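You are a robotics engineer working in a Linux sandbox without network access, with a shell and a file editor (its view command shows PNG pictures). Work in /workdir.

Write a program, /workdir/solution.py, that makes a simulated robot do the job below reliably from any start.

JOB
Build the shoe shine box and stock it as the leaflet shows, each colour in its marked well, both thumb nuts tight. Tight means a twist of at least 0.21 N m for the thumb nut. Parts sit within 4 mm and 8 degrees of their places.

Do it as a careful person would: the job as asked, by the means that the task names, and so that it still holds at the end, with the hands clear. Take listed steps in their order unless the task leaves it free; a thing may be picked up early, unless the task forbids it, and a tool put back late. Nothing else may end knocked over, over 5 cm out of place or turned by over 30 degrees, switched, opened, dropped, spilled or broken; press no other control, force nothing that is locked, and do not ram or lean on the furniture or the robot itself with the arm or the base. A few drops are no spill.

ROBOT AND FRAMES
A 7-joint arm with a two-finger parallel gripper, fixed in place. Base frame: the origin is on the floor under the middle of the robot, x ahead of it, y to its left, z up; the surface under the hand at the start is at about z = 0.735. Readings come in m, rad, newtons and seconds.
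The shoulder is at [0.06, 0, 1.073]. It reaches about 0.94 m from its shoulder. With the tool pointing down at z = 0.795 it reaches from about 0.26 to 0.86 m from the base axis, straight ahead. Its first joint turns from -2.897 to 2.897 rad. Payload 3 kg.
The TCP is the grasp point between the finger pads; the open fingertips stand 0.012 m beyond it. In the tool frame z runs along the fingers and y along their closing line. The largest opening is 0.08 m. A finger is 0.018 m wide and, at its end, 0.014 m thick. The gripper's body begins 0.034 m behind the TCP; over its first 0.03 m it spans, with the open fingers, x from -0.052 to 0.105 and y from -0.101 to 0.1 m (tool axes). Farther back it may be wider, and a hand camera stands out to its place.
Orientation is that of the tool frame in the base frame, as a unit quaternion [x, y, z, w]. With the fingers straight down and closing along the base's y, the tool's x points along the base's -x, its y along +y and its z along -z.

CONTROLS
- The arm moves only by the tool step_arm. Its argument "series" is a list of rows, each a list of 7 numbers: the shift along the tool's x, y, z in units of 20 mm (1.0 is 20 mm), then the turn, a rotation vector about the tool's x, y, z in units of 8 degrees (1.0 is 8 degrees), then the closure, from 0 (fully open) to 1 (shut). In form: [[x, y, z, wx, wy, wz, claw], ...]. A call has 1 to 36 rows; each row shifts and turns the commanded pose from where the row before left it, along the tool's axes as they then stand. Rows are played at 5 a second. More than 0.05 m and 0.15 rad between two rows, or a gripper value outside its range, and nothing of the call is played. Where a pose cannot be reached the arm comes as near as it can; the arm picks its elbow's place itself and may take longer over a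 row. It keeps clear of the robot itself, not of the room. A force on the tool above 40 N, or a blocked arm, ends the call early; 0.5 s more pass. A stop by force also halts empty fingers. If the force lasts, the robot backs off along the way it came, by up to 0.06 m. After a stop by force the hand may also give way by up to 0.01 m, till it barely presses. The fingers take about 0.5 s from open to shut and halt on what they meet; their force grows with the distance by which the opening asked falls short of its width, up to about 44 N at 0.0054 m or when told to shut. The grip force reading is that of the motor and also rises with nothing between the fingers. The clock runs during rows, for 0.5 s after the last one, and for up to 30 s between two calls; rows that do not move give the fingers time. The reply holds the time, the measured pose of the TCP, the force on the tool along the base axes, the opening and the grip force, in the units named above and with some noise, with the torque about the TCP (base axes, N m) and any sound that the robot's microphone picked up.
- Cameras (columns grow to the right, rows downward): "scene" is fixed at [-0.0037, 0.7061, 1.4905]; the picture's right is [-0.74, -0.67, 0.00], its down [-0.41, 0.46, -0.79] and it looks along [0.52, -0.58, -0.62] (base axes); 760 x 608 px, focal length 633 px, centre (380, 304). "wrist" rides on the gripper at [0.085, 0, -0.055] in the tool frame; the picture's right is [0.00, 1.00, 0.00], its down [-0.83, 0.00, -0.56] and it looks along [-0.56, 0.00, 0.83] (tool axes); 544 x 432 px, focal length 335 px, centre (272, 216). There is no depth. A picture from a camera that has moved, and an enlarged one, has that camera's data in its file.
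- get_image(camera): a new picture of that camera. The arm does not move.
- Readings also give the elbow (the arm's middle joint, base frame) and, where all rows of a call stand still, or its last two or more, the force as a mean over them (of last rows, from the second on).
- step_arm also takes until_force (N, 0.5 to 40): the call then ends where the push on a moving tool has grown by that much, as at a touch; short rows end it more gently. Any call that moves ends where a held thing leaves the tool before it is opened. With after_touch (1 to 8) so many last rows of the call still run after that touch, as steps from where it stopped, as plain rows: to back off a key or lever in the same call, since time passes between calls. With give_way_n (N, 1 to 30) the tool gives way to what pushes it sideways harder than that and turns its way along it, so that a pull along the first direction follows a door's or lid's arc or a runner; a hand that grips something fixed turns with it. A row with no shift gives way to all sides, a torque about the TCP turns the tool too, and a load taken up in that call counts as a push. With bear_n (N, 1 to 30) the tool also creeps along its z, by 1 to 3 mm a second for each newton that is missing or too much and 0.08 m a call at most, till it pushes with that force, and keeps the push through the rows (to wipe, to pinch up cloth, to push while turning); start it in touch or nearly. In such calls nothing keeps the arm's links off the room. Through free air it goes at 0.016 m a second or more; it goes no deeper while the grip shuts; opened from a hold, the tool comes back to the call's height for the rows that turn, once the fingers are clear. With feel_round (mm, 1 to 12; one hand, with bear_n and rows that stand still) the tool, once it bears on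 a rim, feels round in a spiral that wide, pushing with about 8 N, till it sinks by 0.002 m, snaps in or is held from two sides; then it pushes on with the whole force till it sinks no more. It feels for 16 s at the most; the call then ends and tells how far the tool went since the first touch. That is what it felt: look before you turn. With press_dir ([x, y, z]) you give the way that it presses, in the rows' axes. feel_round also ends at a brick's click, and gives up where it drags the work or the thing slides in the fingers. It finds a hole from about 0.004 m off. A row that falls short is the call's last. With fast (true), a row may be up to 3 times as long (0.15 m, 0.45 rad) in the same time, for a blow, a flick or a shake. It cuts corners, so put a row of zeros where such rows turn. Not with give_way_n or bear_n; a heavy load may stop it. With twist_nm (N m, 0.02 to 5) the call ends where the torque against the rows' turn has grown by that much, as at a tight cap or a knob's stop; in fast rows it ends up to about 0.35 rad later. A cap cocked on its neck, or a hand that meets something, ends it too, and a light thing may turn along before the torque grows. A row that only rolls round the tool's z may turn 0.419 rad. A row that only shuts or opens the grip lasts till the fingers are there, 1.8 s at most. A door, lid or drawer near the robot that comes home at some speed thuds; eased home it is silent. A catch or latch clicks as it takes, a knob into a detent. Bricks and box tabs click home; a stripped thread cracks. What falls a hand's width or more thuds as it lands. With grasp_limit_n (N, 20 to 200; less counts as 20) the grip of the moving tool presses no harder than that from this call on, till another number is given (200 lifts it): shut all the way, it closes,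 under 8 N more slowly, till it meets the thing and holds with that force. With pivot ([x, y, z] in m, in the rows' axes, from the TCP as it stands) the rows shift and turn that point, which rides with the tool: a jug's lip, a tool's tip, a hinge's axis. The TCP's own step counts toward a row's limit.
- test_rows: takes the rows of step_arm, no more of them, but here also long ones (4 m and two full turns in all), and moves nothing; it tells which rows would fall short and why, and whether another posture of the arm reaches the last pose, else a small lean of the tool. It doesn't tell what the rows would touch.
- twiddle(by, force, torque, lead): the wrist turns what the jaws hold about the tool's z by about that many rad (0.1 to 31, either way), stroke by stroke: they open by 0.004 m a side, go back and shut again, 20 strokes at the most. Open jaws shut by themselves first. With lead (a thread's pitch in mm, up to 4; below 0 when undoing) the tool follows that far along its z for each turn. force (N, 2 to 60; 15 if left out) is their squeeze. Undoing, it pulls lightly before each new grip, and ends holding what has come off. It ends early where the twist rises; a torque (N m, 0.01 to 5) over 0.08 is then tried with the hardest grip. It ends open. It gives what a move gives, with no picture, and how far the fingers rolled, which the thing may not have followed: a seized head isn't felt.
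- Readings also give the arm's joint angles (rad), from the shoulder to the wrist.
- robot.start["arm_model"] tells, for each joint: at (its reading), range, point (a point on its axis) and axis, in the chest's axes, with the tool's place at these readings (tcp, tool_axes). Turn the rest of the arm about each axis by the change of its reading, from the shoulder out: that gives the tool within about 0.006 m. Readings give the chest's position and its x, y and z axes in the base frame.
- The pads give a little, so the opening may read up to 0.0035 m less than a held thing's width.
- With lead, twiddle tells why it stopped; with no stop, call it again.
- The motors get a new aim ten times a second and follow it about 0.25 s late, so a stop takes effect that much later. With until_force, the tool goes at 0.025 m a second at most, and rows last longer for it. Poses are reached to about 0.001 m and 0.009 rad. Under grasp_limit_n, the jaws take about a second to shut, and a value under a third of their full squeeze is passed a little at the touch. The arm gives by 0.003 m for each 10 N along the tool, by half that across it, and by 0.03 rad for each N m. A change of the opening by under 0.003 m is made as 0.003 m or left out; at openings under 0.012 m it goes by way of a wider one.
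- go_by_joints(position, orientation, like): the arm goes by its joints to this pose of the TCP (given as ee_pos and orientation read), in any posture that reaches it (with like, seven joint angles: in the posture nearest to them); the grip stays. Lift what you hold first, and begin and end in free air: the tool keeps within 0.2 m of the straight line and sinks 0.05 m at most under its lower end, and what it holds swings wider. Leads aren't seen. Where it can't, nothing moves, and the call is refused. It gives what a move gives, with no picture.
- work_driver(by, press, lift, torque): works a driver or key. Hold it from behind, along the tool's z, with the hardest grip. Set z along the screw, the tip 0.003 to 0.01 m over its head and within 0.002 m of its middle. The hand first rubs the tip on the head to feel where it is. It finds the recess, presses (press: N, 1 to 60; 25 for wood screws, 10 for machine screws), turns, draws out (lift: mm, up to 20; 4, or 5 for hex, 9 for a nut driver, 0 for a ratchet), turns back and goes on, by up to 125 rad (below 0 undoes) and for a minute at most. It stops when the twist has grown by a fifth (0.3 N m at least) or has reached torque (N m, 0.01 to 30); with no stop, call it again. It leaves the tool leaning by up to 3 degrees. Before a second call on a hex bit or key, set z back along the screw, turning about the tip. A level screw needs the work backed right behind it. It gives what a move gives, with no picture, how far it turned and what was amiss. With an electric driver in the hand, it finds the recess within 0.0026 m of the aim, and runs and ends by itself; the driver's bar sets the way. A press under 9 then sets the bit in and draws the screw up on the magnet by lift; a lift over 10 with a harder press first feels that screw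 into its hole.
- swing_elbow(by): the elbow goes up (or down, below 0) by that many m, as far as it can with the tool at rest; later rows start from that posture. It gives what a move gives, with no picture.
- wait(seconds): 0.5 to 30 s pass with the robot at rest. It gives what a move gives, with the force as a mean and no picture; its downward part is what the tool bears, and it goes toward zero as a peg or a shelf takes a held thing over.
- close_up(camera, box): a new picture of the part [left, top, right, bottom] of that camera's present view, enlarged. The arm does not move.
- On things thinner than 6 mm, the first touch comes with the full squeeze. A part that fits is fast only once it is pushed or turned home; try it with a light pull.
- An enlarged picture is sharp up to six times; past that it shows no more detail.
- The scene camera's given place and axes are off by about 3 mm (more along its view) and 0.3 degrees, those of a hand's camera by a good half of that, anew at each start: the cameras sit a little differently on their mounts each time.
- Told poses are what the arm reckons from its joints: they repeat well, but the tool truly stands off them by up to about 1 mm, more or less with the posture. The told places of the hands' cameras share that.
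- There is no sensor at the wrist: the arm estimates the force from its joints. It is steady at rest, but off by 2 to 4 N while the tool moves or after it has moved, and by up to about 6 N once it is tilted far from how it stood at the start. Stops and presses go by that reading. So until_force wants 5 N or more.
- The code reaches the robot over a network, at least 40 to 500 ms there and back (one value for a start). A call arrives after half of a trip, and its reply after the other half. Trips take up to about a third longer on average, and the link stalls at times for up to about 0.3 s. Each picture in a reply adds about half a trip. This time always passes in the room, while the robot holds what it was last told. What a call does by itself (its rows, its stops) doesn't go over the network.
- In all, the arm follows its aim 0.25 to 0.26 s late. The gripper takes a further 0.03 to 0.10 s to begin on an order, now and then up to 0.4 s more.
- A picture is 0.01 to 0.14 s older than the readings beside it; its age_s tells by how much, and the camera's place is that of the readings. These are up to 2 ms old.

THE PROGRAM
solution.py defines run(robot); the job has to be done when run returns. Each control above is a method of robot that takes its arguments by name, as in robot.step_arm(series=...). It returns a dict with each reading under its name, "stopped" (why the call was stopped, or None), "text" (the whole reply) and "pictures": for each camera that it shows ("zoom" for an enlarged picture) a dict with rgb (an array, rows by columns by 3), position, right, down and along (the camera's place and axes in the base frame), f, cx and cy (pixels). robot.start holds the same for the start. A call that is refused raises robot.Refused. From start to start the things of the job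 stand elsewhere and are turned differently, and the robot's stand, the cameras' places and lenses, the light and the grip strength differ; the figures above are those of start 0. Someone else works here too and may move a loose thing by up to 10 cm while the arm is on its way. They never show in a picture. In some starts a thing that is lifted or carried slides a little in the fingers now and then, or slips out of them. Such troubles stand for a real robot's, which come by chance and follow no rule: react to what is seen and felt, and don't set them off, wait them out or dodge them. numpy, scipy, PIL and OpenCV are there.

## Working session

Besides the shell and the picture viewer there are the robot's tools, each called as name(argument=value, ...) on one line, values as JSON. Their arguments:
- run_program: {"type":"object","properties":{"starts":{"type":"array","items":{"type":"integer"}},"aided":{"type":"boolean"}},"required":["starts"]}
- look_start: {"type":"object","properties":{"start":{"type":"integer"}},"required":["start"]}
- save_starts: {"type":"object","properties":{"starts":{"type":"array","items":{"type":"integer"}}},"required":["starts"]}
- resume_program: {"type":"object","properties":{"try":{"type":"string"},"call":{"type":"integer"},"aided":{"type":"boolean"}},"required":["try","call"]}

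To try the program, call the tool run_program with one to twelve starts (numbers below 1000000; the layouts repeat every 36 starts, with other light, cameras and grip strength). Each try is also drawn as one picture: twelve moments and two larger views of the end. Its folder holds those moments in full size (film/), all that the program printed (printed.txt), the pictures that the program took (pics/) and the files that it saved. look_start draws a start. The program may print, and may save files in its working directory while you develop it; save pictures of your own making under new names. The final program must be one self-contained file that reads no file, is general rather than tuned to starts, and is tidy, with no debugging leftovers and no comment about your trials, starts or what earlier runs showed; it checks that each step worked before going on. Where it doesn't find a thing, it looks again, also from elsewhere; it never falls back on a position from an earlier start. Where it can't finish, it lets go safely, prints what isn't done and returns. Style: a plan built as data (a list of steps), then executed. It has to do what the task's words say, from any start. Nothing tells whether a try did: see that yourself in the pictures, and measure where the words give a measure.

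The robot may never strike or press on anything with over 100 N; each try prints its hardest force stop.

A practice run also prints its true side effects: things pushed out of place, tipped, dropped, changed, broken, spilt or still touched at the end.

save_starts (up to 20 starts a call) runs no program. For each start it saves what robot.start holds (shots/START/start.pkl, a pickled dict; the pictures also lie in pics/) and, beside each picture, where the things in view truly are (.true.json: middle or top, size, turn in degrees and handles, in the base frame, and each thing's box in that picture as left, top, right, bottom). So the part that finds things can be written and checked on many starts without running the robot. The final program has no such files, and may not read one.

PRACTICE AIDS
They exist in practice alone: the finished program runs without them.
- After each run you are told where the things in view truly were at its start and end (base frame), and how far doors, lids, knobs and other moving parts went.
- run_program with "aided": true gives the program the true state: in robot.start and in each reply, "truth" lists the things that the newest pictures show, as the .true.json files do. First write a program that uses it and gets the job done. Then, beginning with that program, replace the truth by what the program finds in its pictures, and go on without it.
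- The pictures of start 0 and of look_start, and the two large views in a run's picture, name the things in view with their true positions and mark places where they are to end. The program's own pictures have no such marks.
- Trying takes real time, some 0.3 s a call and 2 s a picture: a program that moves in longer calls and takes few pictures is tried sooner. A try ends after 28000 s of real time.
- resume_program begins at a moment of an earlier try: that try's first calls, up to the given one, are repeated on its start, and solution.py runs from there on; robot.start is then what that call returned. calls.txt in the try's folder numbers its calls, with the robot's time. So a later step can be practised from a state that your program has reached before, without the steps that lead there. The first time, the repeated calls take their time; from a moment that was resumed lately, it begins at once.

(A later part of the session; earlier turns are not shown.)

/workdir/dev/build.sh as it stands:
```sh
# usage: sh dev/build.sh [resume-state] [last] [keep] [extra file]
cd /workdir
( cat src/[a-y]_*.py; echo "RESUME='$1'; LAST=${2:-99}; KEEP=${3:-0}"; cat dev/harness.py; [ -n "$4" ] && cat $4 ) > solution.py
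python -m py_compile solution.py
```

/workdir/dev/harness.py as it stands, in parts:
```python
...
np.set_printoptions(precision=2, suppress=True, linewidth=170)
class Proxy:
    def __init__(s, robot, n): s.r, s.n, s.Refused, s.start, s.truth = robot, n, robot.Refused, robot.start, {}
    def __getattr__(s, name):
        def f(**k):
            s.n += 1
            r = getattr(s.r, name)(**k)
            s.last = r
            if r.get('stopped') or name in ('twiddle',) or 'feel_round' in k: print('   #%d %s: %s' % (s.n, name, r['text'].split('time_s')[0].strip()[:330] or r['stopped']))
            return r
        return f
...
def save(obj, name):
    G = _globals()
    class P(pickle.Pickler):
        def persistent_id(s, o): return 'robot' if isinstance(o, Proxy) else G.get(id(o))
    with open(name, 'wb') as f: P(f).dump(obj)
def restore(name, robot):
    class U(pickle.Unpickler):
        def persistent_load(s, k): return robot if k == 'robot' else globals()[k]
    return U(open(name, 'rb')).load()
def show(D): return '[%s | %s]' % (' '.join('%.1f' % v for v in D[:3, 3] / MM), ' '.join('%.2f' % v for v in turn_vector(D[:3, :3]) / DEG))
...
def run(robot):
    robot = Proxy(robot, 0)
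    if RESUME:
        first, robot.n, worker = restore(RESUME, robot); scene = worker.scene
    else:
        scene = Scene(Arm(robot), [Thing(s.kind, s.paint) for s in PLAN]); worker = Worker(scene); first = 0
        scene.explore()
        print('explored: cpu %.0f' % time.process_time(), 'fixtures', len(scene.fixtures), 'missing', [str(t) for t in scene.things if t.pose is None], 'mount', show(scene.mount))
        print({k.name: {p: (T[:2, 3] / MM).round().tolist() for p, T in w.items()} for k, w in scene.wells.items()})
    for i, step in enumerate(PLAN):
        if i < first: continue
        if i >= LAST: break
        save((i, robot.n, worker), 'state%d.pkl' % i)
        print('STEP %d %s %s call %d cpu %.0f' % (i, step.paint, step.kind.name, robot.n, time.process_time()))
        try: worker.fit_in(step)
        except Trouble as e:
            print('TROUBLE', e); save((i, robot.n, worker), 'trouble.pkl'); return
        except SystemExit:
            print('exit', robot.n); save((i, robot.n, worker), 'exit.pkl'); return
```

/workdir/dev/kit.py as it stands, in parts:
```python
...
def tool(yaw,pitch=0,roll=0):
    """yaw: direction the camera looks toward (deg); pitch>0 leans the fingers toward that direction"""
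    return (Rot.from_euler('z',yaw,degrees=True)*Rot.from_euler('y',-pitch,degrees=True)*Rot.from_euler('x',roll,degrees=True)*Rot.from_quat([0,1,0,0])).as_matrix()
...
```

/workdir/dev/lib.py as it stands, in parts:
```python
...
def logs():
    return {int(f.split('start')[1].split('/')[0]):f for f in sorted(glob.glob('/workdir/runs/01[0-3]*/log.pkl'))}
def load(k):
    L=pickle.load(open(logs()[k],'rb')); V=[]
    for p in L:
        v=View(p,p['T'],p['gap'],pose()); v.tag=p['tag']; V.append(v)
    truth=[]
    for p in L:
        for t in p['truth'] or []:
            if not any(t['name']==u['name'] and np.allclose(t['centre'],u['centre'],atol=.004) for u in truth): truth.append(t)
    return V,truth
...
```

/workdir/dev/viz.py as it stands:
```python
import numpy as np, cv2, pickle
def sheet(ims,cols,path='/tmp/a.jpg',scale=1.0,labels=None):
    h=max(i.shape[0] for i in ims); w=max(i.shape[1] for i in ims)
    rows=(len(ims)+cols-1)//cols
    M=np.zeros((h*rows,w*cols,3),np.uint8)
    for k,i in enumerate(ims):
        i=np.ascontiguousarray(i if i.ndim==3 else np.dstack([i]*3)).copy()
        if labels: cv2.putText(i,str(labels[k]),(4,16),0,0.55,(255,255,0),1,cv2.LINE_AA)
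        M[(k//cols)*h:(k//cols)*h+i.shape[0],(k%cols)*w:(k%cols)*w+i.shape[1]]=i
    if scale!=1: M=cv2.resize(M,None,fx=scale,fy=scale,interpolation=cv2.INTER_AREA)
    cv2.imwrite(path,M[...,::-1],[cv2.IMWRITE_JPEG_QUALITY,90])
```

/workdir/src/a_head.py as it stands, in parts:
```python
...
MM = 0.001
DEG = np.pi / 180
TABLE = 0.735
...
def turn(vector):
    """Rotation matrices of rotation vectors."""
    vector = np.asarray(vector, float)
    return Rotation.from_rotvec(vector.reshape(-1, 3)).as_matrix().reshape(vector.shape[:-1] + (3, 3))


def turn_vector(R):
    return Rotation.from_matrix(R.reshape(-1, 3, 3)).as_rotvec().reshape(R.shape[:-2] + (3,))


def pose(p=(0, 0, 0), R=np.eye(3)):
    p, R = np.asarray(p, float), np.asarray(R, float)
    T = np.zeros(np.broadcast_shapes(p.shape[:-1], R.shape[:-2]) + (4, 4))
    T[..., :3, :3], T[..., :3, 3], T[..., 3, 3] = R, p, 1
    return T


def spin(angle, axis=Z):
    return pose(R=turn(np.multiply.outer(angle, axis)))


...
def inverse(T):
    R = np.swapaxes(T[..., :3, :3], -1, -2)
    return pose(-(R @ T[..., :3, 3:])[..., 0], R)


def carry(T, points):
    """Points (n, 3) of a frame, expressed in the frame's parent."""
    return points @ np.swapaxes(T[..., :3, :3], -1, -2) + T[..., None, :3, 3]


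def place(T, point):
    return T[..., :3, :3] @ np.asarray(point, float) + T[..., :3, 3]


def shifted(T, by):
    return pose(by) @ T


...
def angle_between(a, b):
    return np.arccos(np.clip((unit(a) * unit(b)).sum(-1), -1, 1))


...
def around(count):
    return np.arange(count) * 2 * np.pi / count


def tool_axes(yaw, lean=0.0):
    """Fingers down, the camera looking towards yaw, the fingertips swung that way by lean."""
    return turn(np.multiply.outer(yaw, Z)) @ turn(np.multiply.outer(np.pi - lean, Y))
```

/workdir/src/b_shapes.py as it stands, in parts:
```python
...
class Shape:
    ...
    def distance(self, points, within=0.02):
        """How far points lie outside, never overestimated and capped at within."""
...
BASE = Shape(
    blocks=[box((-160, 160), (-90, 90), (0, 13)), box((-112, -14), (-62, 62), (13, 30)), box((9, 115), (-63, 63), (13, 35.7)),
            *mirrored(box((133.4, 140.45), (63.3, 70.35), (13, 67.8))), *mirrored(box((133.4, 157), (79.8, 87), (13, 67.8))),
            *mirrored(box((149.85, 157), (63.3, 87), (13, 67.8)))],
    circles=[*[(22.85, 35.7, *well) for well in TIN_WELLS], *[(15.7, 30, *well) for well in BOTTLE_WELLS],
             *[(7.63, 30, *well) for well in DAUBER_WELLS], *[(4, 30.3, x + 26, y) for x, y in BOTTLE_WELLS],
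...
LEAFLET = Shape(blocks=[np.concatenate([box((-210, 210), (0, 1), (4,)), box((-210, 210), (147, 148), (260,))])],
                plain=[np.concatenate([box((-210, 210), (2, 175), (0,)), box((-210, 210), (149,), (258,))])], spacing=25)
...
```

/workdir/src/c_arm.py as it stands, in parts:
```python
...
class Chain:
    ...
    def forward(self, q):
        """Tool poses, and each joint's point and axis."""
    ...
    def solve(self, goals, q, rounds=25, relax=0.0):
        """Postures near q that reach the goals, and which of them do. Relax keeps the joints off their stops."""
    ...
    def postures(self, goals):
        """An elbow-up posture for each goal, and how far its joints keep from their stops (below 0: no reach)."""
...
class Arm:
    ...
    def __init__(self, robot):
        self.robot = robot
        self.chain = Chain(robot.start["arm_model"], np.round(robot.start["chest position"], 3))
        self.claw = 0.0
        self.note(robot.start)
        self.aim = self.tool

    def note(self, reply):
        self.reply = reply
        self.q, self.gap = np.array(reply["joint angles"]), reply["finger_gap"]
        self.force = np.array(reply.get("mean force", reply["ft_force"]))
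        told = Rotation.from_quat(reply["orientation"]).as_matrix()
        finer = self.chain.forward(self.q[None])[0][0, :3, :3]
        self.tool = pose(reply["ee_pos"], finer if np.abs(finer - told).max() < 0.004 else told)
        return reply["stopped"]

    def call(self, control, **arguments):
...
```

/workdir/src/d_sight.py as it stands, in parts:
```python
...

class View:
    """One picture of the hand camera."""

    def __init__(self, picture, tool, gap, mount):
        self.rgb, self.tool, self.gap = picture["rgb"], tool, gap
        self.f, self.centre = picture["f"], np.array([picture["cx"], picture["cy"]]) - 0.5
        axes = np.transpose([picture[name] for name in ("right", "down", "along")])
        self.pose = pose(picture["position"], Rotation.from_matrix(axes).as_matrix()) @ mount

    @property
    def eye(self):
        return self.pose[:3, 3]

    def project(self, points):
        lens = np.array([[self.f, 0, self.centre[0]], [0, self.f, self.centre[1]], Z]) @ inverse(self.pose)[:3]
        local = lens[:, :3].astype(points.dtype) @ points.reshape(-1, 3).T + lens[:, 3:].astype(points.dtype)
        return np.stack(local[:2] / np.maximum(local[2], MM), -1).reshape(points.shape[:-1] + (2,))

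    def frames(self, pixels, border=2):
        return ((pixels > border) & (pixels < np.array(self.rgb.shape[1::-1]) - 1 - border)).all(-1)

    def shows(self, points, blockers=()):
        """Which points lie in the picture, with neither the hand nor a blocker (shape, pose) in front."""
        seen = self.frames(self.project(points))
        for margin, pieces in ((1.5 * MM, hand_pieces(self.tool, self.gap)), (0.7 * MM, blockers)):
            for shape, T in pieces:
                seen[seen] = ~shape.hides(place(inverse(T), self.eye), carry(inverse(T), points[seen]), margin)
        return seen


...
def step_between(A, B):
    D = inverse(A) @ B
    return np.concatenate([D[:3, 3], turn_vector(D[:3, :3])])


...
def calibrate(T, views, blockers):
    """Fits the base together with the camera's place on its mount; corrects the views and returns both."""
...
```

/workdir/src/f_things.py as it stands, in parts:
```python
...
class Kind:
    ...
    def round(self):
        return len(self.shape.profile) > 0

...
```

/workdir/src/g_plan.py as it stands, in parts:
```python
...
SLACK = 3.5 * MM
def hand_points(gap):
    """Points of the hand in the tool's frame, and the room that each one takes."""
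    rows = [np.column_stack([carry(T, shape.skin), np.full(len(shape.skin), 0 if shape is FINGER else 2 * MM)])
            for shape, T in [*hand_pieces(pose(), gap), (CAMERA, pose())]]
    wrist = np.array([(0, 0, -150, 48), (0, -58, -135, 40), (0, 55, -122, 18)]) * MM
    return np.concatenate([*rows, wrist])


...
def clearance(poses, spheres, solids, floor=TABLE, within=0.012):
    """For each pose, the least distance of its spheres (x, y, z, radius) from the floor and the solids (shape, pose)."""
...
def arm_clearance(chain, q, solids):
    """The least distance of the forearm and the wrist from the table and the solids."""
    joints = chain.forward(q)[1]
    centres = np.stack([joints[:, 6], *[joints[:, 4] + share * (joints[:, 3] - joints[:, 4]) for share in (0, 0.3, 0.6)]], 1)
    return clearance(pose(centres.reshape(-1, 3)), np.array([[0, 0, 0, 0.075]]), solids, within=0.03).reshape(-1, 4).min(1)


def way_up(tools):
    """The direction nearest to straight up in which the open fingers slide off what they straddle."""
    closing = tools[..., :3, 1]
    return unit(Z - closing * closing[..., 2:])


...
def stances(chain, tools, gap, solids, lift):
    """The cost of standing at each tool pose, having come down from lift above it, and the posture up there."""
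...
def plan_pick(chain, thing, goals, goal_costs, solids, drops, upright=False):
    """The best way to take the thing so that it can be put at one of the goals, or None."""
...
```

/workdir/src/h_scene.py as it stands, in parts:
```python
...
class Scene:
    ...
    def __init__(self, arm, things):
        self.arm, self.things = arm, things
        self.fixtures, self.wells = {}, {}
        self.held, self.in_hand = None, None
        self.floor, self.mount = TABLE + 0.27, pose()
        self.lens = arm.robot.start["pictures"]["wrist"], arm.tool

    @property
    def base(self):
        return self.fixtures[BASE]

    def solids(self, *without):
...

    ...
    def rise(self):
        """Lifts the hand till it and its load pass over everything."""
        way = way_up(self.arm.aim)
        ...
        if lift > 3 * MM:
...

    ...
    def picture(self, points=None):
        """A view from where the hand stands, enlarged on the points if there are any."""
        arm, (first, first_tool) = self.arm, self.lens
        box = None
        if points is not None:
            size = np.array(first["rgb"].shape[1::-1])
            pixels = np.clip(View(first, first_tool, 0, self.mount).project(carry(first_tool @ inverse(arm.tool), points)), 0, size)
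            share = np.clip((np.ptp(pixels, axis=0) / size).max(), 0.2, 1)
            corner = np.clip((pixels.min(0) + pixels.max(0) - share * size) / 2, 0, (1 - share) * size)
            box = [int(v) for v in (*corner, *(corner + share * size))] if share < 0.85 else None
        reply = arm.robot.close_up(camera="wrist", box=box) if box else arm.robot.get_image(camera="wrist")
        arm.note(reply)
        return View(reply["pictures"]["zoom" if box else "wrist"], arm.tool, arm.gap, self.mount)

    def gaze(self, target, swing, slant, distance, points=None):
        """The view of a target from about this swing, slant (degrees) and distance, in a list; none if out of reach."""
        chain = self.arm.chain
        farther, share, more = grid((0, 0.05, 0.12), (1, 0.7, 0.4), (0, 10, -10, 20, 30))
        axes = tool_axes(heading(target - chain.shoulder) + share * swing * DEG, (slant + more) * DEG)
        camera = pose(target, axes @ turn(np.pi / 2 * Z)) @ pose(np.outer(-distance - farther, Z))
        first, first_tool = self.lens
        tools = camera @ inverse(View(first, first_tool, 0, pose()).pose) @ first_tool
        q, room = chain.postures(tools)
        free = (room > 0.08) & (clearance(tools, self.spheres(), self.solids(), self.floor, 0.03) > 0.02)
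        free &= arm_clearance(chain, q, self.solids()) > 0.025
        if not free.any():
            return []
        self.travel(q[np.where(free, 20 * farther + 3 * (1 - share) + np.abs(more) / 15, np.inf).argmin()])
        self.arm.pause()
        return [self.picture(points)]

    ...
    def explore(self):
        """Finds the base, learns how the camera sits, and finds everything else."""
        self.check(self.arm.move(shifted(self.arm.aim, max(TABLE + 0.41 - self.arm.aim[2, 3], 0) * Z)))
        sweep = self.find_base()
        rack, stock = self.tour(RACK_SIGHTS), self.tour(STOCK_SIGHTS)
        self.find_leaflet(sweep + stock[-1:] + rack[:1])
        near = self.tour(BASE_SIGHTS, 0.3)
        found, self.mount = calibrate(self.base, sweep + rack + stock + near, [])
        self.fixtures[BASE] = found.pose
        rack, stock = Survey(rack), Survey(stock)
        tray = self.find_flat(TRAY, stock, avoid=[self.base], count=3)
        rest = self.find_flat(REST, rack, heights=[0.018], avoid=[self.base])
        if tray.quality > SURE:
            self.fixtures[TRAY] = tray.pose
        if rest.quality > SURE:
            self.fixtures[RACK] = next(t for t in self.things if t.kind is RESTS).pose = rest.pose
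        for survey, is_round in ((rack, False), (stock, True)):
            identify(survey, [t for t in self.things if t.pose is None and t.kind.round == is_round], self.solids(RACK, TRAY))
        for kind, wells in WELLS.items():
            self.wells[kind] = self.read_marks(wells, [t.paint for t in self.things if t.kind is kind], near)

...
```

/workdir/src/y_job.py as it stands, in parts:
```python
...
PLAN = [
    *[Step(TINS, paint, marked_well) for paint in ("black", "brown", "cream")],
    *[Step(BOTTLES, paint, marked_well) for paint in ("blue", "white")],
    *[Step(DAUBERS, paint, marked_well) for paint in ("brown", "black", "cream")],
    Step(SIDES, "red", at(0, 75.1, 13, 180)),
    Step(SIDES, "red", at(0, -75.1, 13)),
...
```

```bash
cd /workdir && cat > /tmp/s.py <<'E'
import sys; sys.path.insert(0,'/workdir/dev')
from lib import *
LB=pickle.load(open('/workdir/dev/labels.pkl','rb'))
cam=pose((0.085,0,-0.055),tool_axes(0,-34.2*DEG).T@tool_axes(0,0)@turn(np.pi/2*Z))
for k in logs():
    out=[]
    for mode in (1,2):
        V,truth=load(k); V=[v for v in V if v.tag[-1]!='z' or v.tag=='basez']
        offs=[]
        for v in V:
            R=v.pose[:3,:3]@cam[:3,:3].T
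            offs.append(turn_vector(R@v.tool[:3,:3].T))
            if mode==1: v.pose=pose(v.tool[:3,3],R)@cam
            else: v.pose=v.tool@cam
        f,m=calibrate(LB[k][0],V,[]); out.append(round(float(f.quality),3)); out.append((step_between(pose(),m)*1e3).round(1).tolist())
    print(k,out[0],out[2],out[1],np.mean(offs,0)*1e3,np.std(offs,0)*1e3)
E
python /tmp/s.py
```

```text
1 0.638 0.641 [1.3, 0.2, -1.5, -0.2, -1.0, -5.3] [ 0.507  0.784 -0.474] [0.926 0.681 0.918]
13 0.719 0.711 [0.7, -1.1, -2.5, -2.7, 0.4, -3.0] [-1.677  0.926  0.155] [0.63  0.571 0.82 ]
10 0.784 0.765 [-1.2, -0.3, 1.9, -3.6, -3.5, -0.9] [ 0.411 -0.395  0.431] [0.67  0.849 1.079]
11 0.726 0.71 [0.5, -0.7, 1.9, -0.4, -0.7, 1.0] [-0.532  0.377  0.759] [0.62  0.809 1.391]
12 0.756 0.747 [-0.3, -0.8, -0.2, 0.8, -3.4, 1.0] [-0.009  0.135 -0.445] [1.07  0.589 0.895]
25 0.678 0.675 [-0.6, -1.7, -1.0, -0.8, 2.4, -0.9] [ 1.276 -1.987  0.097] [0.638 0.713 0.848]
29 0.726 0.715 [2.1, 0.9, -3.3, -1.1, -2.2, -2.0] [0.365 0.002 0.385] [0.863 0.757 1.134]
33 0.711 0.685 [0.9, 1.2, -1.3, 0.4, -0.1, -2.6] [ 0.276 -0.471 -1.276] [1.021 1.297 0.796]
7 0.755 0.735 [-0.7, -1.5, -4.3, -2.8, 2.4, 0.9] [ 0.91  -0.099  1.486] [0.545 0.875 1.486]
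```

```bash
cd /workdir && python - <<'E'
import re
s=open('src/d_sight.py').read()
s=s.replace('''class View:
    """One picture of the hand camera."""

    def __init__(self, picture, tool, gap, mount):
        self.rgb, self.tool, self.gap = picture["rgb"], tool, gap
        self.f, self.centre = picture["f"], np.array([picture["cx"], picture["cy"]]) - 0.5
        axes = np.transpose([picture[name] for name in ("right", "down", "along")])
        self.pose = pose(picture["position"], Rotation.from_matrix(axes).as_matrix()) @ mount
''','''def camera_pose(picture):
    axes = np.transpose([picture[name] for name in ("right", "down", "along")])
    return pose(picture["position"], Rotation.from_matrix(axes).as_matrix())


class View:
    """One picture of the hand camera, which rides on the tool at the pose lens."""

    def __init__(self, picture, tool, gap, lens):
        self.rgb, self.tool, self.gap, self.pose = picture["rgb"], tool, gap, tool @ lens
        self.f, self.centre = picture["f"], np.array([picture["cx"], picture["cy"]]) - 0.5
''')
open('src/d_sight.py','w').write(s)
s=open('src/c_arm.py').read()
s=s.replace("        self.claw = 0.0\n","        self.claw, self.trim = 0.0, np.eye(3)\n")
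s=s.replace('''finer if np.abs(finer - told).max() < 0.004 else told)
        return reply["stopped"]
''','''(finer if np.abs(finer - told).max() < 0.006 else told) @ self.trim)
        return reply["stopped"]

    def retrim(self, axes):
        """Takes the tool's axes from a finer source; later readings go on from there."""
        self.trim, self.tool = self.trim @ self.tool[:3, :3].T @ axes, pose(self.tool[:3, 3], axes)
''')
open('src/c_arm.py','w').write(s)
s=open('src/h_scene.py').read()
s=s.replace('''        self.floor, self.mount = TABLE + 0.27, pose()
        self.lens = arm.robot.start["pictures"]["wrist"], arm.tool
''','''        self.floor = TABLE + 0.27
        self.first_picture = arm.robot.start["pictures"]["wrist"]
        self.lens = self.told_lens = inverse(arm.tool) @ camera_pose(self.first_picture)
''')
s=s.replace('''        arm, (first, first_tool) = self.arm, self.lens
        box = None
        if points is not None:
            size = np.array(first["rgb"].shape[1::-1])
            pixels = np.clip(View(first, first_tool, 0, self.mount).project(carry(first_tool @ inverse(arm.tool), points)), 0, size)
''','''        arm, box = self.arm, None
        if points is not None:
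            size = np.array(self.first_picture["rgb"].shape[1::-1])
            pixels = np.clip(View(self.first_picture, arm.tool, arm.gap, self.lens).project(points), 0, size)
''')
s=s.replace('''        arm.note(reply)
        return View(reply["pictures"]["zoom" if box else "wrist"], arm.tool, arm.gap, self.mount)
''','''        picture = reply["pictures"]["zoom" if box else "wrist"]
        arm.retrim((camera_pose(picture) @ inverse(self.told_lens))[:3, :3])
        return View(picture, arm.tool, arm.gap, self.lens)
''')
s=s.replace('''        camera = pose(target, axes @ turn(np.pi / 2 * Z)) @ pose(np.outer(-distance - farther, Z))
        first, first_tool = self.lens
        tools = camera @ inverse(View(first, first_tool, 0, pose()).pose) @ first_tool
''','''        tools = pose(target, axes @ turn(np.pi / 2 * Z)) @ pose(np.outer(-distance - farther, Z)) @ inverse(self.lens)
''')
s=s.replace('''        found, self.mount = calibrate(self.base, sweep + rack + stock + near, [])
        self.fixtures[BASE] = found.pose
''','''        found, mount = calibrate(self.base, sweep + rack + stock + near, [])
        self.fixtures[BASE], self.lens = found.pose, self.lens @ mount
''')
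open('src/h_scene.py','w').write(s)
s=open('dev/harness.py').read()
s=s.replace("show(scene.mount)","show(inverse(scene.told_lens) @ scene.lens)")
open('dev/harness.py','w').write(s)
s=open('dev/lib.py').read()
s=s.replace("v=View(p,p['T'],p['gap'],pose());","v=View(p,p['T'],p['gap'],inverse(p['T'])@camera_pose(p));")
open('dev/lib.py','w').write(s)
E
sh dev/build.sh "" 99 0
```

```text
(no output)
```

run_program(starts=[0])

```text
start 0: the program ran to its end; ended at 207 s after 141 calls; force stops 0; side effects: none; picture: runs/014_start0/film.png
truly, at the start (base frame, m): shine box base middle [0.553, 0.07, 0.818], turned -81.0 degrees; green end panel middle [0.473, 0.499, 0.805], turned 0.0 degrees; red side panel middle [0.553, 0.342, 0.769], turned 0.0 degrees; green end panel middle [0.631, 0.5, 0.805], turned 0.0 degrees; red side panel middle [0.553, 0.297, 0.769], turned 0.0 degrees; yellow divider middle [0.552, 0.382, 0.769], turned 0.0 degrees; foot rest middle [0.552, 0.442, 0.762], turned 0.0 degrees; black polish tin middle [0.481, -0.368, 0.753], turned 7.0 degrees; black dauber middle [0.359, -0.284, 0.787], turned 125.0 degrees; brown polish tin middle [0.438, -0.172, 0.753], turned -136.0 degrees; brown dauber middle [0.622, -0.374, 0.787], turned -113.0 degrees; cream polish tin middle [0.588, -0.143, 0.753], turned -94.0 degrees; cream dauber middle [0.683, -0.379, 0.779], turned 68.0 degrees; blue bottle middle [0.616, -0.269, 0.789], turned -69.0 degrees; white bottle middle [0.372, -0.155, 0.789], turned -127.0 degrees; thumb nut middle [0.681, -0.296, 0.744], turned 151.0 degrees
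truly, at the end (base frame, m): shine box base middle [0.553, 0.07, 0.818], turned -81.0 degrees; green end panel middle [0.473, 0.499, 0.805], turned 0.0 degrees; red side panel middle [0.553, 0.342, 0.769], turned 0.0 degrees; green end panel middle [0.631, 0.5, 0.805], turned 0.0 degrees; red side panel middle [0.553, 0.297, 0.769], turned 0.0 degrees; yellow divider middle [0.552, 0.382, 0.769], turned 0.0 degrees; foot rest middle [0.552, 0.442, 0.762], turned 0.0 degrees; black polish tin middle [0.523, 0.026, 0.773], turned 46.0 degrees; black dauber middle [0.359, -0.284, 0.787], turned 125.0 degrees; brown polish tin middle [0.594, 0.038, 0.773], turned -67.0 degrees; brown dauber middle [0.622, -0.374, 0.787], turned -113.0 degrees; cream polish tin middle [0.588, -0.143, 0.753], turned -93.0 degrees; cream dauber middle [0.683, -0.379, 0.779], turned 68.0 degrees; blue bottle middle [0.616, -0.269, 0.789], turned -69.0 degrees; white bottle middle [0.372, -0.155, 0.789], turned -127.0 degrees; thumb nut middle [0.681, -0.296, 0.744], turned 151.0 degrees
 tilt 1
   #57 refit black tin q0.77 n151 [0.2 -0.1 -0.8 | 0.13 -0.05 0.00] tilt 1
   #59 refit black tin q0.80 n149 [0.3 0.3 0.4 | -0.07 -0.67 0.00] tilt 0
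   #59 refit black tin q0.77 n300 [-0.1 0.2 0.7 | 0.16 -0.30 -0.00] tilt 1
   #63 gap 41.6
   #65 load q0.84 n122 [1.2 0.5 -0.0 | 0.53 -1.18 0.00]
   #70 base q0.76 n817 [-0.0 -0.0 -0.2 | 0.07 -0.03 0.02]
   #70 load q0.80 n121 [-0.1 -0.1 0.0 | 0.29 -0.08 -0.00]
   #72 base q0.72 n335 [-0.2 0.4 0.2 | 0.00 -0.10 -0.03]
   #72 load q0.77 n122 [0.1 0.3 -0.0 | 0.47 -0.12 -0.00]
   #78 settled [-0.0 0.1 -0.3 | 0.19 -0.13 0.04] aim [-0.0 0.0 -0.0 | -0.20 0.06 0.08]
   #79 base q0.70 n292 [-0.0 -0.1 -0.3 | 0.03 -0.03 -0.04]
   #79 load q0.81 n122 [-0.1 -0.1 0.1 | -0.14 0.04 0.00]
   #85 settled [0.1 0.1 -0.0 | -0.02 -0.18 -0.34] aim [0.2 -0.4 0.4 | 0.01 -0.04 -0.37]
   #87 release at [38.4 -36.4 28.0 | 0.16 0.00 75.37] force [0.  0.6 6.1]
   #92 base q0.75 n805 [-0.2 -0.2 0.1 | -0.00 0.10 0.07]
   #92 refit black tin q0.82 n124 [-0.2 -0.2 -0.9 | -0.50 0.83 -0.00] tilt 1
STEP 1 brown tin call 92 cpu 27
   #98 refit brown tin q0.71 n306 [-0.6 -0.1 -0.8 | 0.56 2.02 0.07] tilt 1
   #98 take cost 3.6 gap 58 hold [4.0 0.0 22.9 | 0.00 30.00 0.00] tool z [-0.37  0.36 -0.86]
   #102 refit brown tin q0.77 n135 [1.4 0.5 -1.2 | 1.05 -3.10 0.01] tilt 2
   #102 refit brown tin q0.78 n134 [1.2 0.5 -0.9 | 1.13 -2.87 0.01] tilt 2
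   #104 refit brown tin q0.78 n134 [-0.1 -0.1 0.2 | -0.91 0.81 0.00] tilt 1
   #104 refit brown tin q0.77 n260 [0.7 0.3 -0.4 | 0.70 -1.65 0.01] tilt 4
   #108 gap 42.3
   #110 load q0.75 n120 [3.1 0.4 -1.0 | -0.09 -6.39 0.00]
   #113 base q0.82 n757 [-0.1 0.1 -0.4 | -0.05 0.10 0.01]
   #113 load q0.70 n120 [0.5 -0.1 -1.2 | -0.27 1.32 0.00]
   #115 base q0.77 n328 [-0.0 0.0 0.4 | 0.05 0.03 -0.00]
   #115 load q0.72 n122 [-2.4 0.1 2.7 | 0.66 4.25 -0.00]
   #121 settled [-0.9 1.1 -0.1 | 0.64 0.31 -0.09] aim [-0.3 0.7 0.0 | 0.40 0.19 0.13]
   #122 base q0.78 n244 [-0.0 -0.0 0.0 | -0.01 -0.01 -0.04]
   #122 load q0.76 n123 [-0.2 0.1 0.1 | 0.41 0.41 -0.00]
   #128 settled [0.3 -0.4 -0.4 | -0.14 -0.20 0.07] aim [0.1 0.0 0.1 | -0.00 -0.13 0.05]
   #130 release at [38.3 36.1 29.6 | 0.24 -0.07 104.95] force [-0.7  1.2  1.8]
   #135 base q0.81 n793 [0.0 0.2 -0.5 | -0.00 -0.01 0.05]
   #135 refit brown tin q0.76 n118 [-1.3 -0.1 -0.3 | -0.13 1.98 -0.00] tilt 2
STEP 2 cream tin call 135 cpu 29
   #141 refit cream tin q0.84 n305 [-0.2 0.0 0.6 | -0.09 0.25 -0.01] tilt 0
TROUBLE there is no way to take the cream tin
```

```bash
cd /workdir && python - <<'E'
s=open('dev/harness.py').read()
s=s.replace("class Proxy:","""_log = None
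def print(*a, **k):
    global _log
    if _log is None: _log = open('log.txt', 'w', buffering=1)
    __builtins__['print'](*a, **k, file=_log) if isinstance(__builtins__, dict) else __builtins__.print(*a, **k, file=_log)
def say(*a):
    print(*a); (__builtins__['print'] if isinstance(__builtins__, dict) else __builtins__.print)(*a)
class Proxy:""")
s=s.replace("print('TROUBLE', e)","say('TROUBLE', i, e)")
open('dev/harness.py','w').write(s)
E
cat >> dev/lib.py <<'E'
def state(path):
    class U(pickle.Unpickler):
        def persistent_load(s,k): return None if k=='robot' else globals()[k]
    return U(open(path,'rb')).load()
def show(D): return '[%s | %s]' % (' '.join('%.1f' % v for v in D[:3, 3] / MM), ' '.join('%.2f' % v for v in turn_vector(D[:3, :3]) / DEG))
E
head -12 runs/014_start0/printed.txt | cut -c1-400
cat > /tmp/s.py <<'E'
import sys; sys.path.insert(0,'/workdir/dev')
from lib import *
i,n,w=state('/workdir/runs/014_start0/trouble.pkl'); sc=w.scene; st=PLAN[i]; th=sc.things[i]; K=th.kind
seat=st.seat(sc,st); sol=sc.solids(th)
hold,hc=K.holds
ok=clearance(hold, hand_points(K.width + 2 * SLACK), [(K.shape, pose())], floor=-1)
for j,h in enumerate(hold):
    if abs(h[2,2]+1)>0.6: continue
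    G=seat@spin(around(24))@h; P=th.pose@spin(around(24))@h
    c=clearance(G,hand_points(K.width+7*MM),sol); c2=clearance(P,hand_points(K.width+7*MM),sol)
    print(j,show(h@spin(np.pi,Y)),'self %.1f'%(ok[j]/MM),'goal %.1f @%d'%(c.max()/MM,c.argmax()*15),'%.1f'%stances(w.arm.chain,G,K.width+7*MM,sol,.17)[0].min(),'pick %.1f'%(c2.max()/MM),'%.1f'%stances(w.arm.chain,P,K.width+7*MM,sol,.19)[0].min())
E
python /tmp/s.py | head -40
```

```text
explored: cpu 24 fixtures 4 missing [] mount [1.3 -1.7 -2.0 | -0.03 -0.12 -0.19]
{'tin': {'black': [38.0, -36.0], 'brown': [38.0, 36.0], 'cream': [88.0, 0.0]}, 'bottle': {'blue': [-88.0, -34.0], 'white': [-88.0, 34.0]}, 'dauber': {'brown': [-38.0, 0.0], 'black': [-38.0, -42.0], 'cream': [-38.0, 42.0]}}
STEP 0 black tin call 47 cpu 24
   #53 refit black tin q0.79 n305 [-0.2 -0.5 -0.5 | -1.83 1.05 0.00] tilt 1
   #53 take cost 1.1 gap 58 hold [-0.0 0.0 24.0 | 0.00 -0.00 0.00] tool z [-0.01  0.01 -1.  ]
   #57 refit black tin q0.77 n151 [0.2 -0.1 -0.8 | 0.17 -0.03 0.00] tilt 1
   #57 refit black tin q0.77 n151 [0.2 -0.1 -0.8 | 0.13 -0.05 0.00] tilt 1
   #59 refit black tin q0.80 n149 [0.3 0.3 0.4 | -0.07 -0.67 0.00] tilt 0
   #59 refit black tin q0.77 n300 [-0.1 0.2 0.7 | 0.16 -0.30 -0.00] tilt 1
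   #63 gap 41.6
   #65 load q0.84 n122 [1.2 0.5 -0.0 | 0.53 -1.18 0.00]
   #70 base q0.76 n817 [-0.0 -0.0 -0.2 | 0.07 -0.03 0.02]
0 [-0.0 0.0 19.0 | 0.00 -0.00 0.00] self 3.7 goal -18.0 @0 inf pick 6.8 inf
1 [-0.0 0.0 22.0 | 0.00 -0.00 0.00] self 3.7 goal -15.0 @0 inf pick 7.0 inf
2 [-0.9 0.0 18.9 | 0.00 -10.00 0.00] self 3.6 goal -2.2 @345 inf pick 4.1 inf
3 [-1.4 0.0 21.9 | 0.00 -10.00 0.00] self 3.6 goal -0.1 @345 inf pick 4.6 inf
4 [0.9 0.0 18.9 | 0.00 10.00 0.00] self 3.6 goal -2.2 @225 inf pick 7.1 inf
5 [1.4 0.0 21.9 | 0.00 10.00 0.00] self 3.6 goal 0.4 @150 inf pick 9.1 inf
6 [-1.7 0.0 18.7 | 0.00 -20.00 0.00] self 3.5 goal -3.4 @315 inf pick 5.9 inf
7 [-2.7 0.0 21.5 | 0.00 -20.00 0.00] self 3.5 goal -0.5 @300 inf pick 8.7 inf
8 [1.7 0.0 18.7 | 0.00 20.00 0.00] self 3.5 goal -3.4 @135 inf pick 5.9 inf
9 [2.7 0.0 21.5 | 0.00 20.00 0.00] self 3.5 goal -0.5 @120 inf pick 8.7 inf
10 [-2.5 0.0 18.3 | 0.00 -30.00 0.00] self 3.5 goal -4.3 @45 inf pick 1.7 inf
11 [-4.0 0.0 20.9 | 0.00 -30.00 0.00] self 3.4 goal -1.7 @330 inf pick 2.7 inf
12 [2.5 0.0 18.3 | 0.00 30.00 0.00] self 3.5 goal -4.3 @225 inf pick 5.0 inf
13 [4.0 0.0 20.9 | 0.00 30.00 0.00] self 3.4 goal -1.7 @225 inf pick 7.6 inf
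14 [-3.2 0.0 17.8 | 0.00 -40.00 0.00] self 3.6 goal -4.8 @285 inf pick -6.2 inf
15 [-5.1 0.0 20.1 | 0.00 -40.00 0.00] self 3.6 goal -2.5 @315 inf pick -4.1 inf
16 [3.2 0.0 17.8 | 0.00 40.00 0.00] self 3.6 goal -4.8 @315 inf pick 2.2 inf
17 [5.1 0.0 20.1 | 0.00 40.00 0.00] self 3.6 goal -2.5 @0 inf pick 2.5 inf
18 [-3.8 0.0 17.2 | 0.00 -50.00 0.00] self 3.6 goal -7.4 @285 inf pick -26.2 inf
19 [-6.1 0.0 19.1 | 0.00 -50.00 0.00] self 3.5 goal -5.5 @285 inf pick -24.2 inf
20 [3.8 0.0 17.2 | 0.00 50.00 0.00] self 3.6 goal -5.1 @300 inf pick -4.1 inf
21 [6.1 0.0 19.1 | 0.00 50.00 0.00] self 3.5 goal -3.2 @180 inf pick -3.9 inf
22 [-4.3 0.0 16.5 | 0.00 -60.00 0.00] self 3.6 goal -26.0 @285 inf pick -44.7 inf
23 [-6.9 0.0 18.0 | 0.00 -60.00 0.00] self 3.5 goal -24.5 @285 inf pick -43.2 inf
24 [4.3 0.0 16.5 | 0.00 60.00 0.00] self 3.6 goal -5.0 @30 inf pick -5.2 inf
25 [6.9 0.0 18.0 | 0.00 60.00 0.00] self 3.5 goal -4.2 @330 inf pick -5.3 inf
50 [-0.0 0.0 21.0 | 0.00 -0.00 0.00] self 3.7 goal -16.0 @0 inf pick 6.9 inf
51 [-0.0 0.0 24.0 | 0.00 -0.00 0.00] self 3.7 goal -13.0 @0 inf pick 7.6 inf
52 [-0.9 0.0 20.9 | 0.00 -10.00 0.00] self 3.6 goal -0.2 @345 inf pick 4.1 inf
53 [-1.4 0.0 23.9 | 0.00 -10.00 0.00] self 3.7 goal -0.1 @345 inf pick 4.6 inf
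54 [0.9 0.0 20.9 | 0.00 10.00 0.00] self 3.6 goal -0.2 @150 inf pick 9.1 inf
55 [1.4 0.0 23.9 | 0.00 10.00 0.00] self 3.7 goal 0.8 @150 inf pick 9.0 inf
56 [-1.7 0.0 20.7 | 0.00 -20.00 0.00] self 3.5 goal -1.4 @315 inf pick 7.9 inf
57 [-2.7 0.0 23.5 | 0.00 -20.00 0.00] self 3.6 goal -0.4 @300 inf pick 10.7 inf
58 [1.7 0.0 20.7 | 0.00 20.00 0.00] self 3.5 goal -1.4 @210 inf pick 7.9 inf
59 [2.7 0.0 23.5 | 0.00 20.00 0.00] self 3.6 goal 0.5 @150 inf pick 10.7 inf
60 [-2.5 0.0 20.3 | 0.00 -30.00 0.00] self 3.5 goal -2.3 @315 inf pick 2.9 inf
61 [-4.0 0.0 22.9 | 0.00 -30.00 0.00] self 3.5 goal 0.3 @345 inf pick 3.0 inf
62 [2.5 0.0 20.3 | 0.00 30.00 0.00] self 3.5 goal -2.3 @135 inf pick 7.0 inf
63 [4.0 0.0 22.9 | 0.00 30.00 0.00] self 3.5 goal -0.4 @120 inf pick 9.6 inf
```

```bash
cd /workdir && cat > /tmp/s.py <<'E'
import sys; sys.path.insert(0,'/workdir/dev')
from lib import *
i,n,w=state('/workdir/runs/014_start0/trouble.pkl'); sc=w.scene; st=PLAN[i]; th=sc.things[i]; K=th.kind
seat=st.seat(sc,st); sol=sc.solids(th); ch=w.arm.chain
hold,hc=K.holds
print(show(inverse(sc.base)@th.pose),show(inverse(sc.base)@sc.fixtures[LEAFLET]))
for P in (th.pose@spin(around(12))@hold[55], shifted(seat,.003*Z)@spin(around(12))@hold[59]):
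    q,room=ch.postures(P); print(room); print(clearance(P,hand_points(.051),sol)*1e3); print(arm_clearance(ch,q,sol)*1e3)
    q2,r=ch.solve(shifted(P,.19*way_up(P)),q,12); print(r,ch.room(q2))
T,pts,ax=ch.forward(q[:1]); print(carry(inverse(T[0]),pts[0]))
E
python /tmp/s.py
```

```text
[216.2 -0.8 9.4 | -0.12 -0.09 80.50] [54.3 140.8 -1.7 | -0.10 -0.05 -8.71]
[0.97  0.939 0.886 0.828 0.772 0.703 0.456 0.37  0.626 0.887 0.939 0.97 ]
[-5.828 -3.096 -3.191  9.049 -3.745 -7.688 -8.883  0.494 -2.807 -4.79   0.18  -4.919]
[-11.079 -11.101 -11.116 -11.121 -11.113 -11.095 -11.072  -9.51   -1.628  -4.427  -3.277  -4.165]
[ True  True  True  True  True  True  True False  True  True  True  True] [0.984 0.945 0.879 0.805 0.74  0.701 0.231 0.    0.467 0.88  0.946 0.984]
[0.788 0.885 0.952 0.959 0.905 0.812 0.718 0.662 0.419 0.392 0.66  0.7  ]
[-19.529 -19.529  -5.641  -5.361  -0.296   0.727  -3.037   0.329  -0.763  -5.356  -5.652 -19.529]
[-77.092 -61.396 -44.482 -29.986 -18.895 -11.966  -9.67  -11.97  -18.902 -29.995 -44.492 -61.407]
[ True  True  True  True  True  True  True  True  True  True  True  True] [0.796 0.922 1.003 1.013 0.948 0.829 0.692 0.568 0.485 0.026 0.08  0.622]
[[ 0.194 -0.498 -0.232]
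 [ 0.194 -0.498 -0.232]
 [ 0.252 -0.363 -0.512]
 [ 0.222 -0.291 -0.483]
 [ 0.062 -0.063 -0.207]
 [ 0.062 -0.063 -0.207]
 [ 0.     0.    -0.1  ]]
```

```bash
cd /workdir && python - <<'E'
s=open('src/g_plan.py').read()
s=s.replace('''    joints = chain.forward(q)[1]
    centres = np.stack([joints[:, 6], *[''','''    tools, joints, _ = chain.forward(q)
    centres = np.stack([place(tools, -0.225 * Z), *[''')
open('src/g_plan.py','w').write(s)
E
cat > /tmp/s.py <<'E'
import sys; sys.path.insert(0,'/workdir/dev')
from lib import *
i,n,w=state('/workdir/runs/014_start0/trouble.pkl'); sc=w.scene; st=PLAN[i]; th=sc.things[i]; K=th.kind
seat=st.seat(sc,st); sol=sc.solids(th); ch=w.arm.chain
hold,hc=K.holds; H=hand_points(.051)
for j in (53,55,57,59,61,63):
  P=shifted(seat,.003*Z)@spin(around(24))@hold[j]
  c=clearance(P,H,sol); print(j,(c*1e3).round(0).astype(int))
  T=P[c.argmax()]; pts=carry(T,H[:,:3])
  d=np.array([S.distance(carry(inverse(U),pts),.07)-H[:,3] for S,U in sol]); a,b=np.unravel_index(d.argmin(),d.shape); print('   ',a,H[b]*1e3,place(inverse(sc.base),pts[b])*1e3)
t=time.time(); m=plan_pick(ch,th,seat@spin(around(24)),0,sol,K.drops); print(m and (m.cost,show(m.hold@spin(np.pi,Y))),time.time()-t)
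E
python /tmp/s.py
```

```text
53 [ -4  -3  -6  -1  -3  -4 -11 -15 -16 -12 -12 -12 -12 -12 -12 -12 -12 -12  -9  -4  -3  -1  -6   0]
    0 [-49.      5.333 -46.      2.   ] [126.932  -4.905 108.688]
55 [-12 -12 -12 -12 -16 -15 -11  -4  -3  -1   1  -3  -3  -3   0  -1  -3  -4  -9 -12 -12 -12 -12 -12]
    4 [-9.    39.5    4.875  0.   ] [ 60.102 -29.499  48.515]
57 [ -3  -3  -5  -1  -1  -5  -6  -4  -6 -15 -20 -20 -20 -20 -20 -15  -6  -4  -6  -5   0  -1  -5  -1]
    4 [ -6.75 -39.5   12.     0.  ] [ 57.645 -26.422  45.55 ]
59 [-20 -20 -20 -15  -6  -4  -5  -5   0  -1   1  -2  -3  -2   0  -1  -1  -5  -5  -4  -6 -15 -20 -20]
    4 [-9.    39.5    4.875  0.   ] [ 59.998 -29.439  46.858]
61 [ 3  3 -1 -1 -1 -5 -4 -4 -4 -5 -4 -6 -8 -6 -4 -5 -5 -4 -3 -5  0 -1  1  3]
    0 [ 9.  25.5 12.   0. ] [89.001 26.136 39.036]
63 [-8 -6 -4 -5 -4 -4 -3 -5  0 -1 -3 -2 -5 -2 -3 -1 -1 -5 -4 -4 -4 -4 -4 -6]
    4 [ 6.75 39.5  12.    0.  ] [ 57.713 -26.539  46.911]
(np.float64(3.357799678831788), '[0.9 0.0 20.9 | 0.00 10.00 0.00]') 4.589601278305054
```

```bash
cd /workdir && cat > dev/see.py <<'E'
import sys,glob; sys.path.insert(0,'/workdir/dev')
from viz import *
# see.py RUN n1 n2 ... [cols=3] [scale=1]
a=sys.argv[1:]; o=dict(x.split('=') for x in a if '=' in x); a=[x for x in a if '=' not in x]
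ims=[];lb=[];run=None
for x in a:
    if '_' in x: run=glob.glob('/workdir/runs/'+x.replace('_','_start'))[0]; continue
    f=sorted(glob.glob(f'{run}/v{int(x):04d}_*.jpg'))
    if f: ims.append(cv2.imread(f[-1])[...,::-1]); lb.append(x)
    else: print('no',x)
sheet(ims,int(o.get('cols',3)),scale=float(o.get('scale',1)),labels=lb)
E
python dev/see.py 014_0 102 104 110 113 115 122
```

```text
(no output)
```

View /tmp/a.jpg

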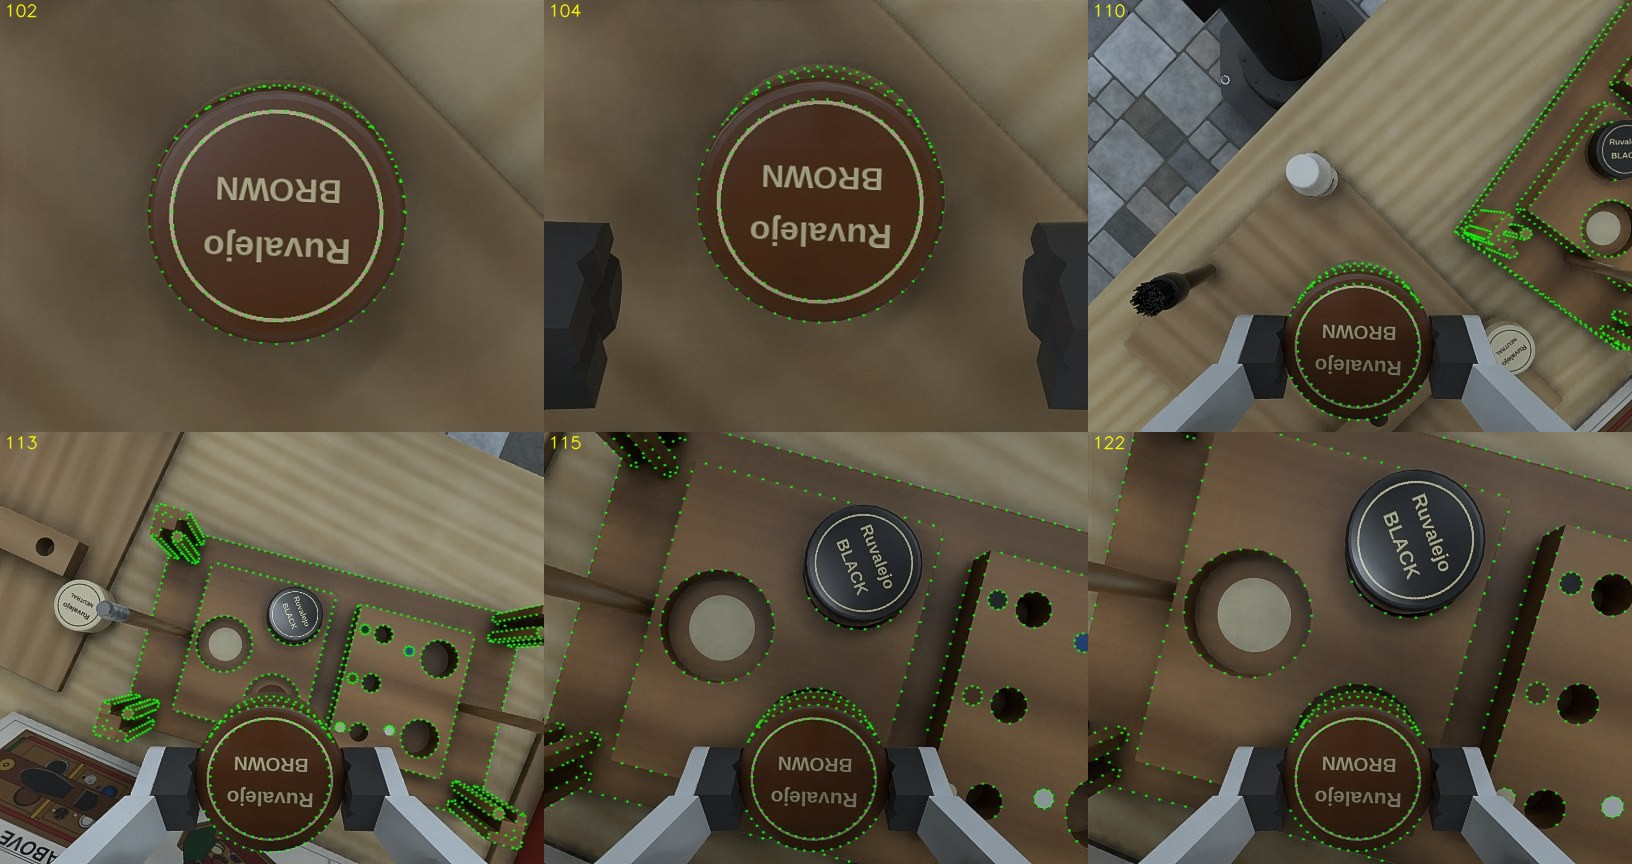

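```bash
cd /workdir && cat > /tmp/x.py <<'E'
def run(robot):
    robot=Proxy(robot,0)
    first, robot.n, worker = restore(RESUME, robot); scene = worker.scene; out=[]
    scene.floor=TABLE+0.03
    scene.fixtures
    def shots(name,T,shape,c,r):
        for swing in (-100,-50,50,100):
            for slant in (72,):
                try: v=scene.gaze(c,swing,slant,0.25,c+box((-r,r),(-r,r),(-r,r)))
                except Trouble as e: print(name,e); continue
                if v: out.append((name,T,v[0]))
                scene.rise()
    for t in [scene.things[i] for i in (0,2,3,4,5,7,14,15)]:
        shots(str(t),t.pose,t.kind.shape,place(t.pose,t.kind.shape.middle),0.5*(t.kind.shape.high-t.kind.shape.low).max())
    T=scene.base@pose((.122,0,.15)); shots('stud',T,None,T[:3,3],.022)
    save(out,'shots.pkl'); say([(n,round(angle_between(-Z,v.pose[:3,2])/DEG)) for n,T,v in out])
E
sh dev/build.sh /workdir/runs/014_start0/state0.pkl 99 0 /tmp/x.py
```

```text
(no output)
```

resume_program(try="014_start0", call=47)

```text
start 0: the program ran to its end; ended at 342 s after 166 calls; force stops 0; side effects: none; picture: runs/015_start0/film.png
truly, at the start (base frame, m): shine box base middle [0.553, 0.07, 0.818], turned -81.0 degrees; green end panel middle [0.473, 0.499, 0.805], turned 0.0 degrees; red side panel middle [0.553, 0.342, 0.769], turned 0.0 degrees; green end panel middle [0.631, 0.5, 0.805], turned 0.0 degrees; red side panel middle [0.553, 0.297, 0.769], turned 0.0 degrees; yellow divider middle [0.552, 0.382, 0.769], turned 0.0 degrees; foot rest middle [0.552, 0.442, 0.762], turned 0.0 degrees; black polish tin middle [0.481, -0.368, 0.753], turned 7.0 degrees; black dauber middle [0.359, -0.284, 0.787], turned 125.0 degrees;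 brown polish tin middle [0.438, -0.172, 0.753], turned -136.0 degrees; brown dauber middle [0.622, -0.374, 0.787], turned -113.0 degrees; cream polish tin middle [0.588, -0.143, 0.753], turned -94.0 degrees; cream dauber middle [0.683, -0.379, 0.779], turned 68.0 degrees; blue bottle middle [0.616, -0.269, 0.789], turned -69.0 degrees; white bottle middle [0.372, -0.155, 0.789], turned -127.0 degrees; thumb nut middle [0.681, -0.296, 0.744], turned 151.0 degrees
truly, at the end (base frame, m): shine box base middle [0.553, 0.07, 0.818], turned -81.0 degrees; green end panel middle [0.473, 0.499, 0.805], turned 0.0 degrees; red side panel middle [0.553, 0.342, 0.769], turned 0.0 degrees; green end panel middle [0.631, 0.5, 0.805], turned 0.0 degrees; red side panel middle [0.553, 0.297, 0.769], turned 0.0 degrees; yellow divider middle [0.552, 0.382, 0.769], turned 0.0 degrees; foot rest middle [0.552, 0.442, 0.762], turned 0.0 degrees; black polish tin middle [0.481, -0.368, 0.753], turned 7.0 degrees; black dauber middle [0.359, -0.284, 0.787], turned 125.0 degrees; brown polish tin middle [0.438, -0.172, 0.753], turned -136.0 degrees; brown dauber middle [0.622, -0.374, 0.787], turned -113.0 degrees; cream polish tin middle [0.588, -0.143, 0.753], turned -94.0 degrees; cream dauber middle [0.683, -0.379, 0.779], turned 68.0 degrees; blue bottle middle [0.616, -0.269, 0.789], turned -69.0 degrees; white bottle middle [0.372, -0.155, 0.789], turned -127.0 degrees; thumb nut middle [0.681, -0.296, 0.744], turned 151.0 degrees
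[('black tin', 72), ('black tin', 62), ('black tin', 72), ('black tin', 72), ('cream tin', 72), ('cream tin', 72), ('cream tin', 62), ('cream tin', 72), ('blue bottle', 62), ('blue bottle', 62), ('blue bottle', 72), ('blue bottle', 72), ('white bottle', 82), ('white bottle', 82), ('white bottle', 82), ('white bottle', 72), ('brown dauber', 72), ('brown dauber', 72), ('brown dauber', 72), ('brown dauber', 72), ('cream dauber', 62), ('cream dauber', 62), ('cream dauber', 72), ('cream dauber', 62), ('yellow thumb nut', 62), ('yellow thumb nut', 62), ('yellow thumb nut', 72), ('yellow thumb nut', 62), ('yellow thumb nut', 62), ('yellow thumb nut', 72), ('yellow thumb nut', 72), ('yellow thumb nut', 72), ('stud', 62), ('stud', 72), ('stud', 72), ('stud', 72)]
```

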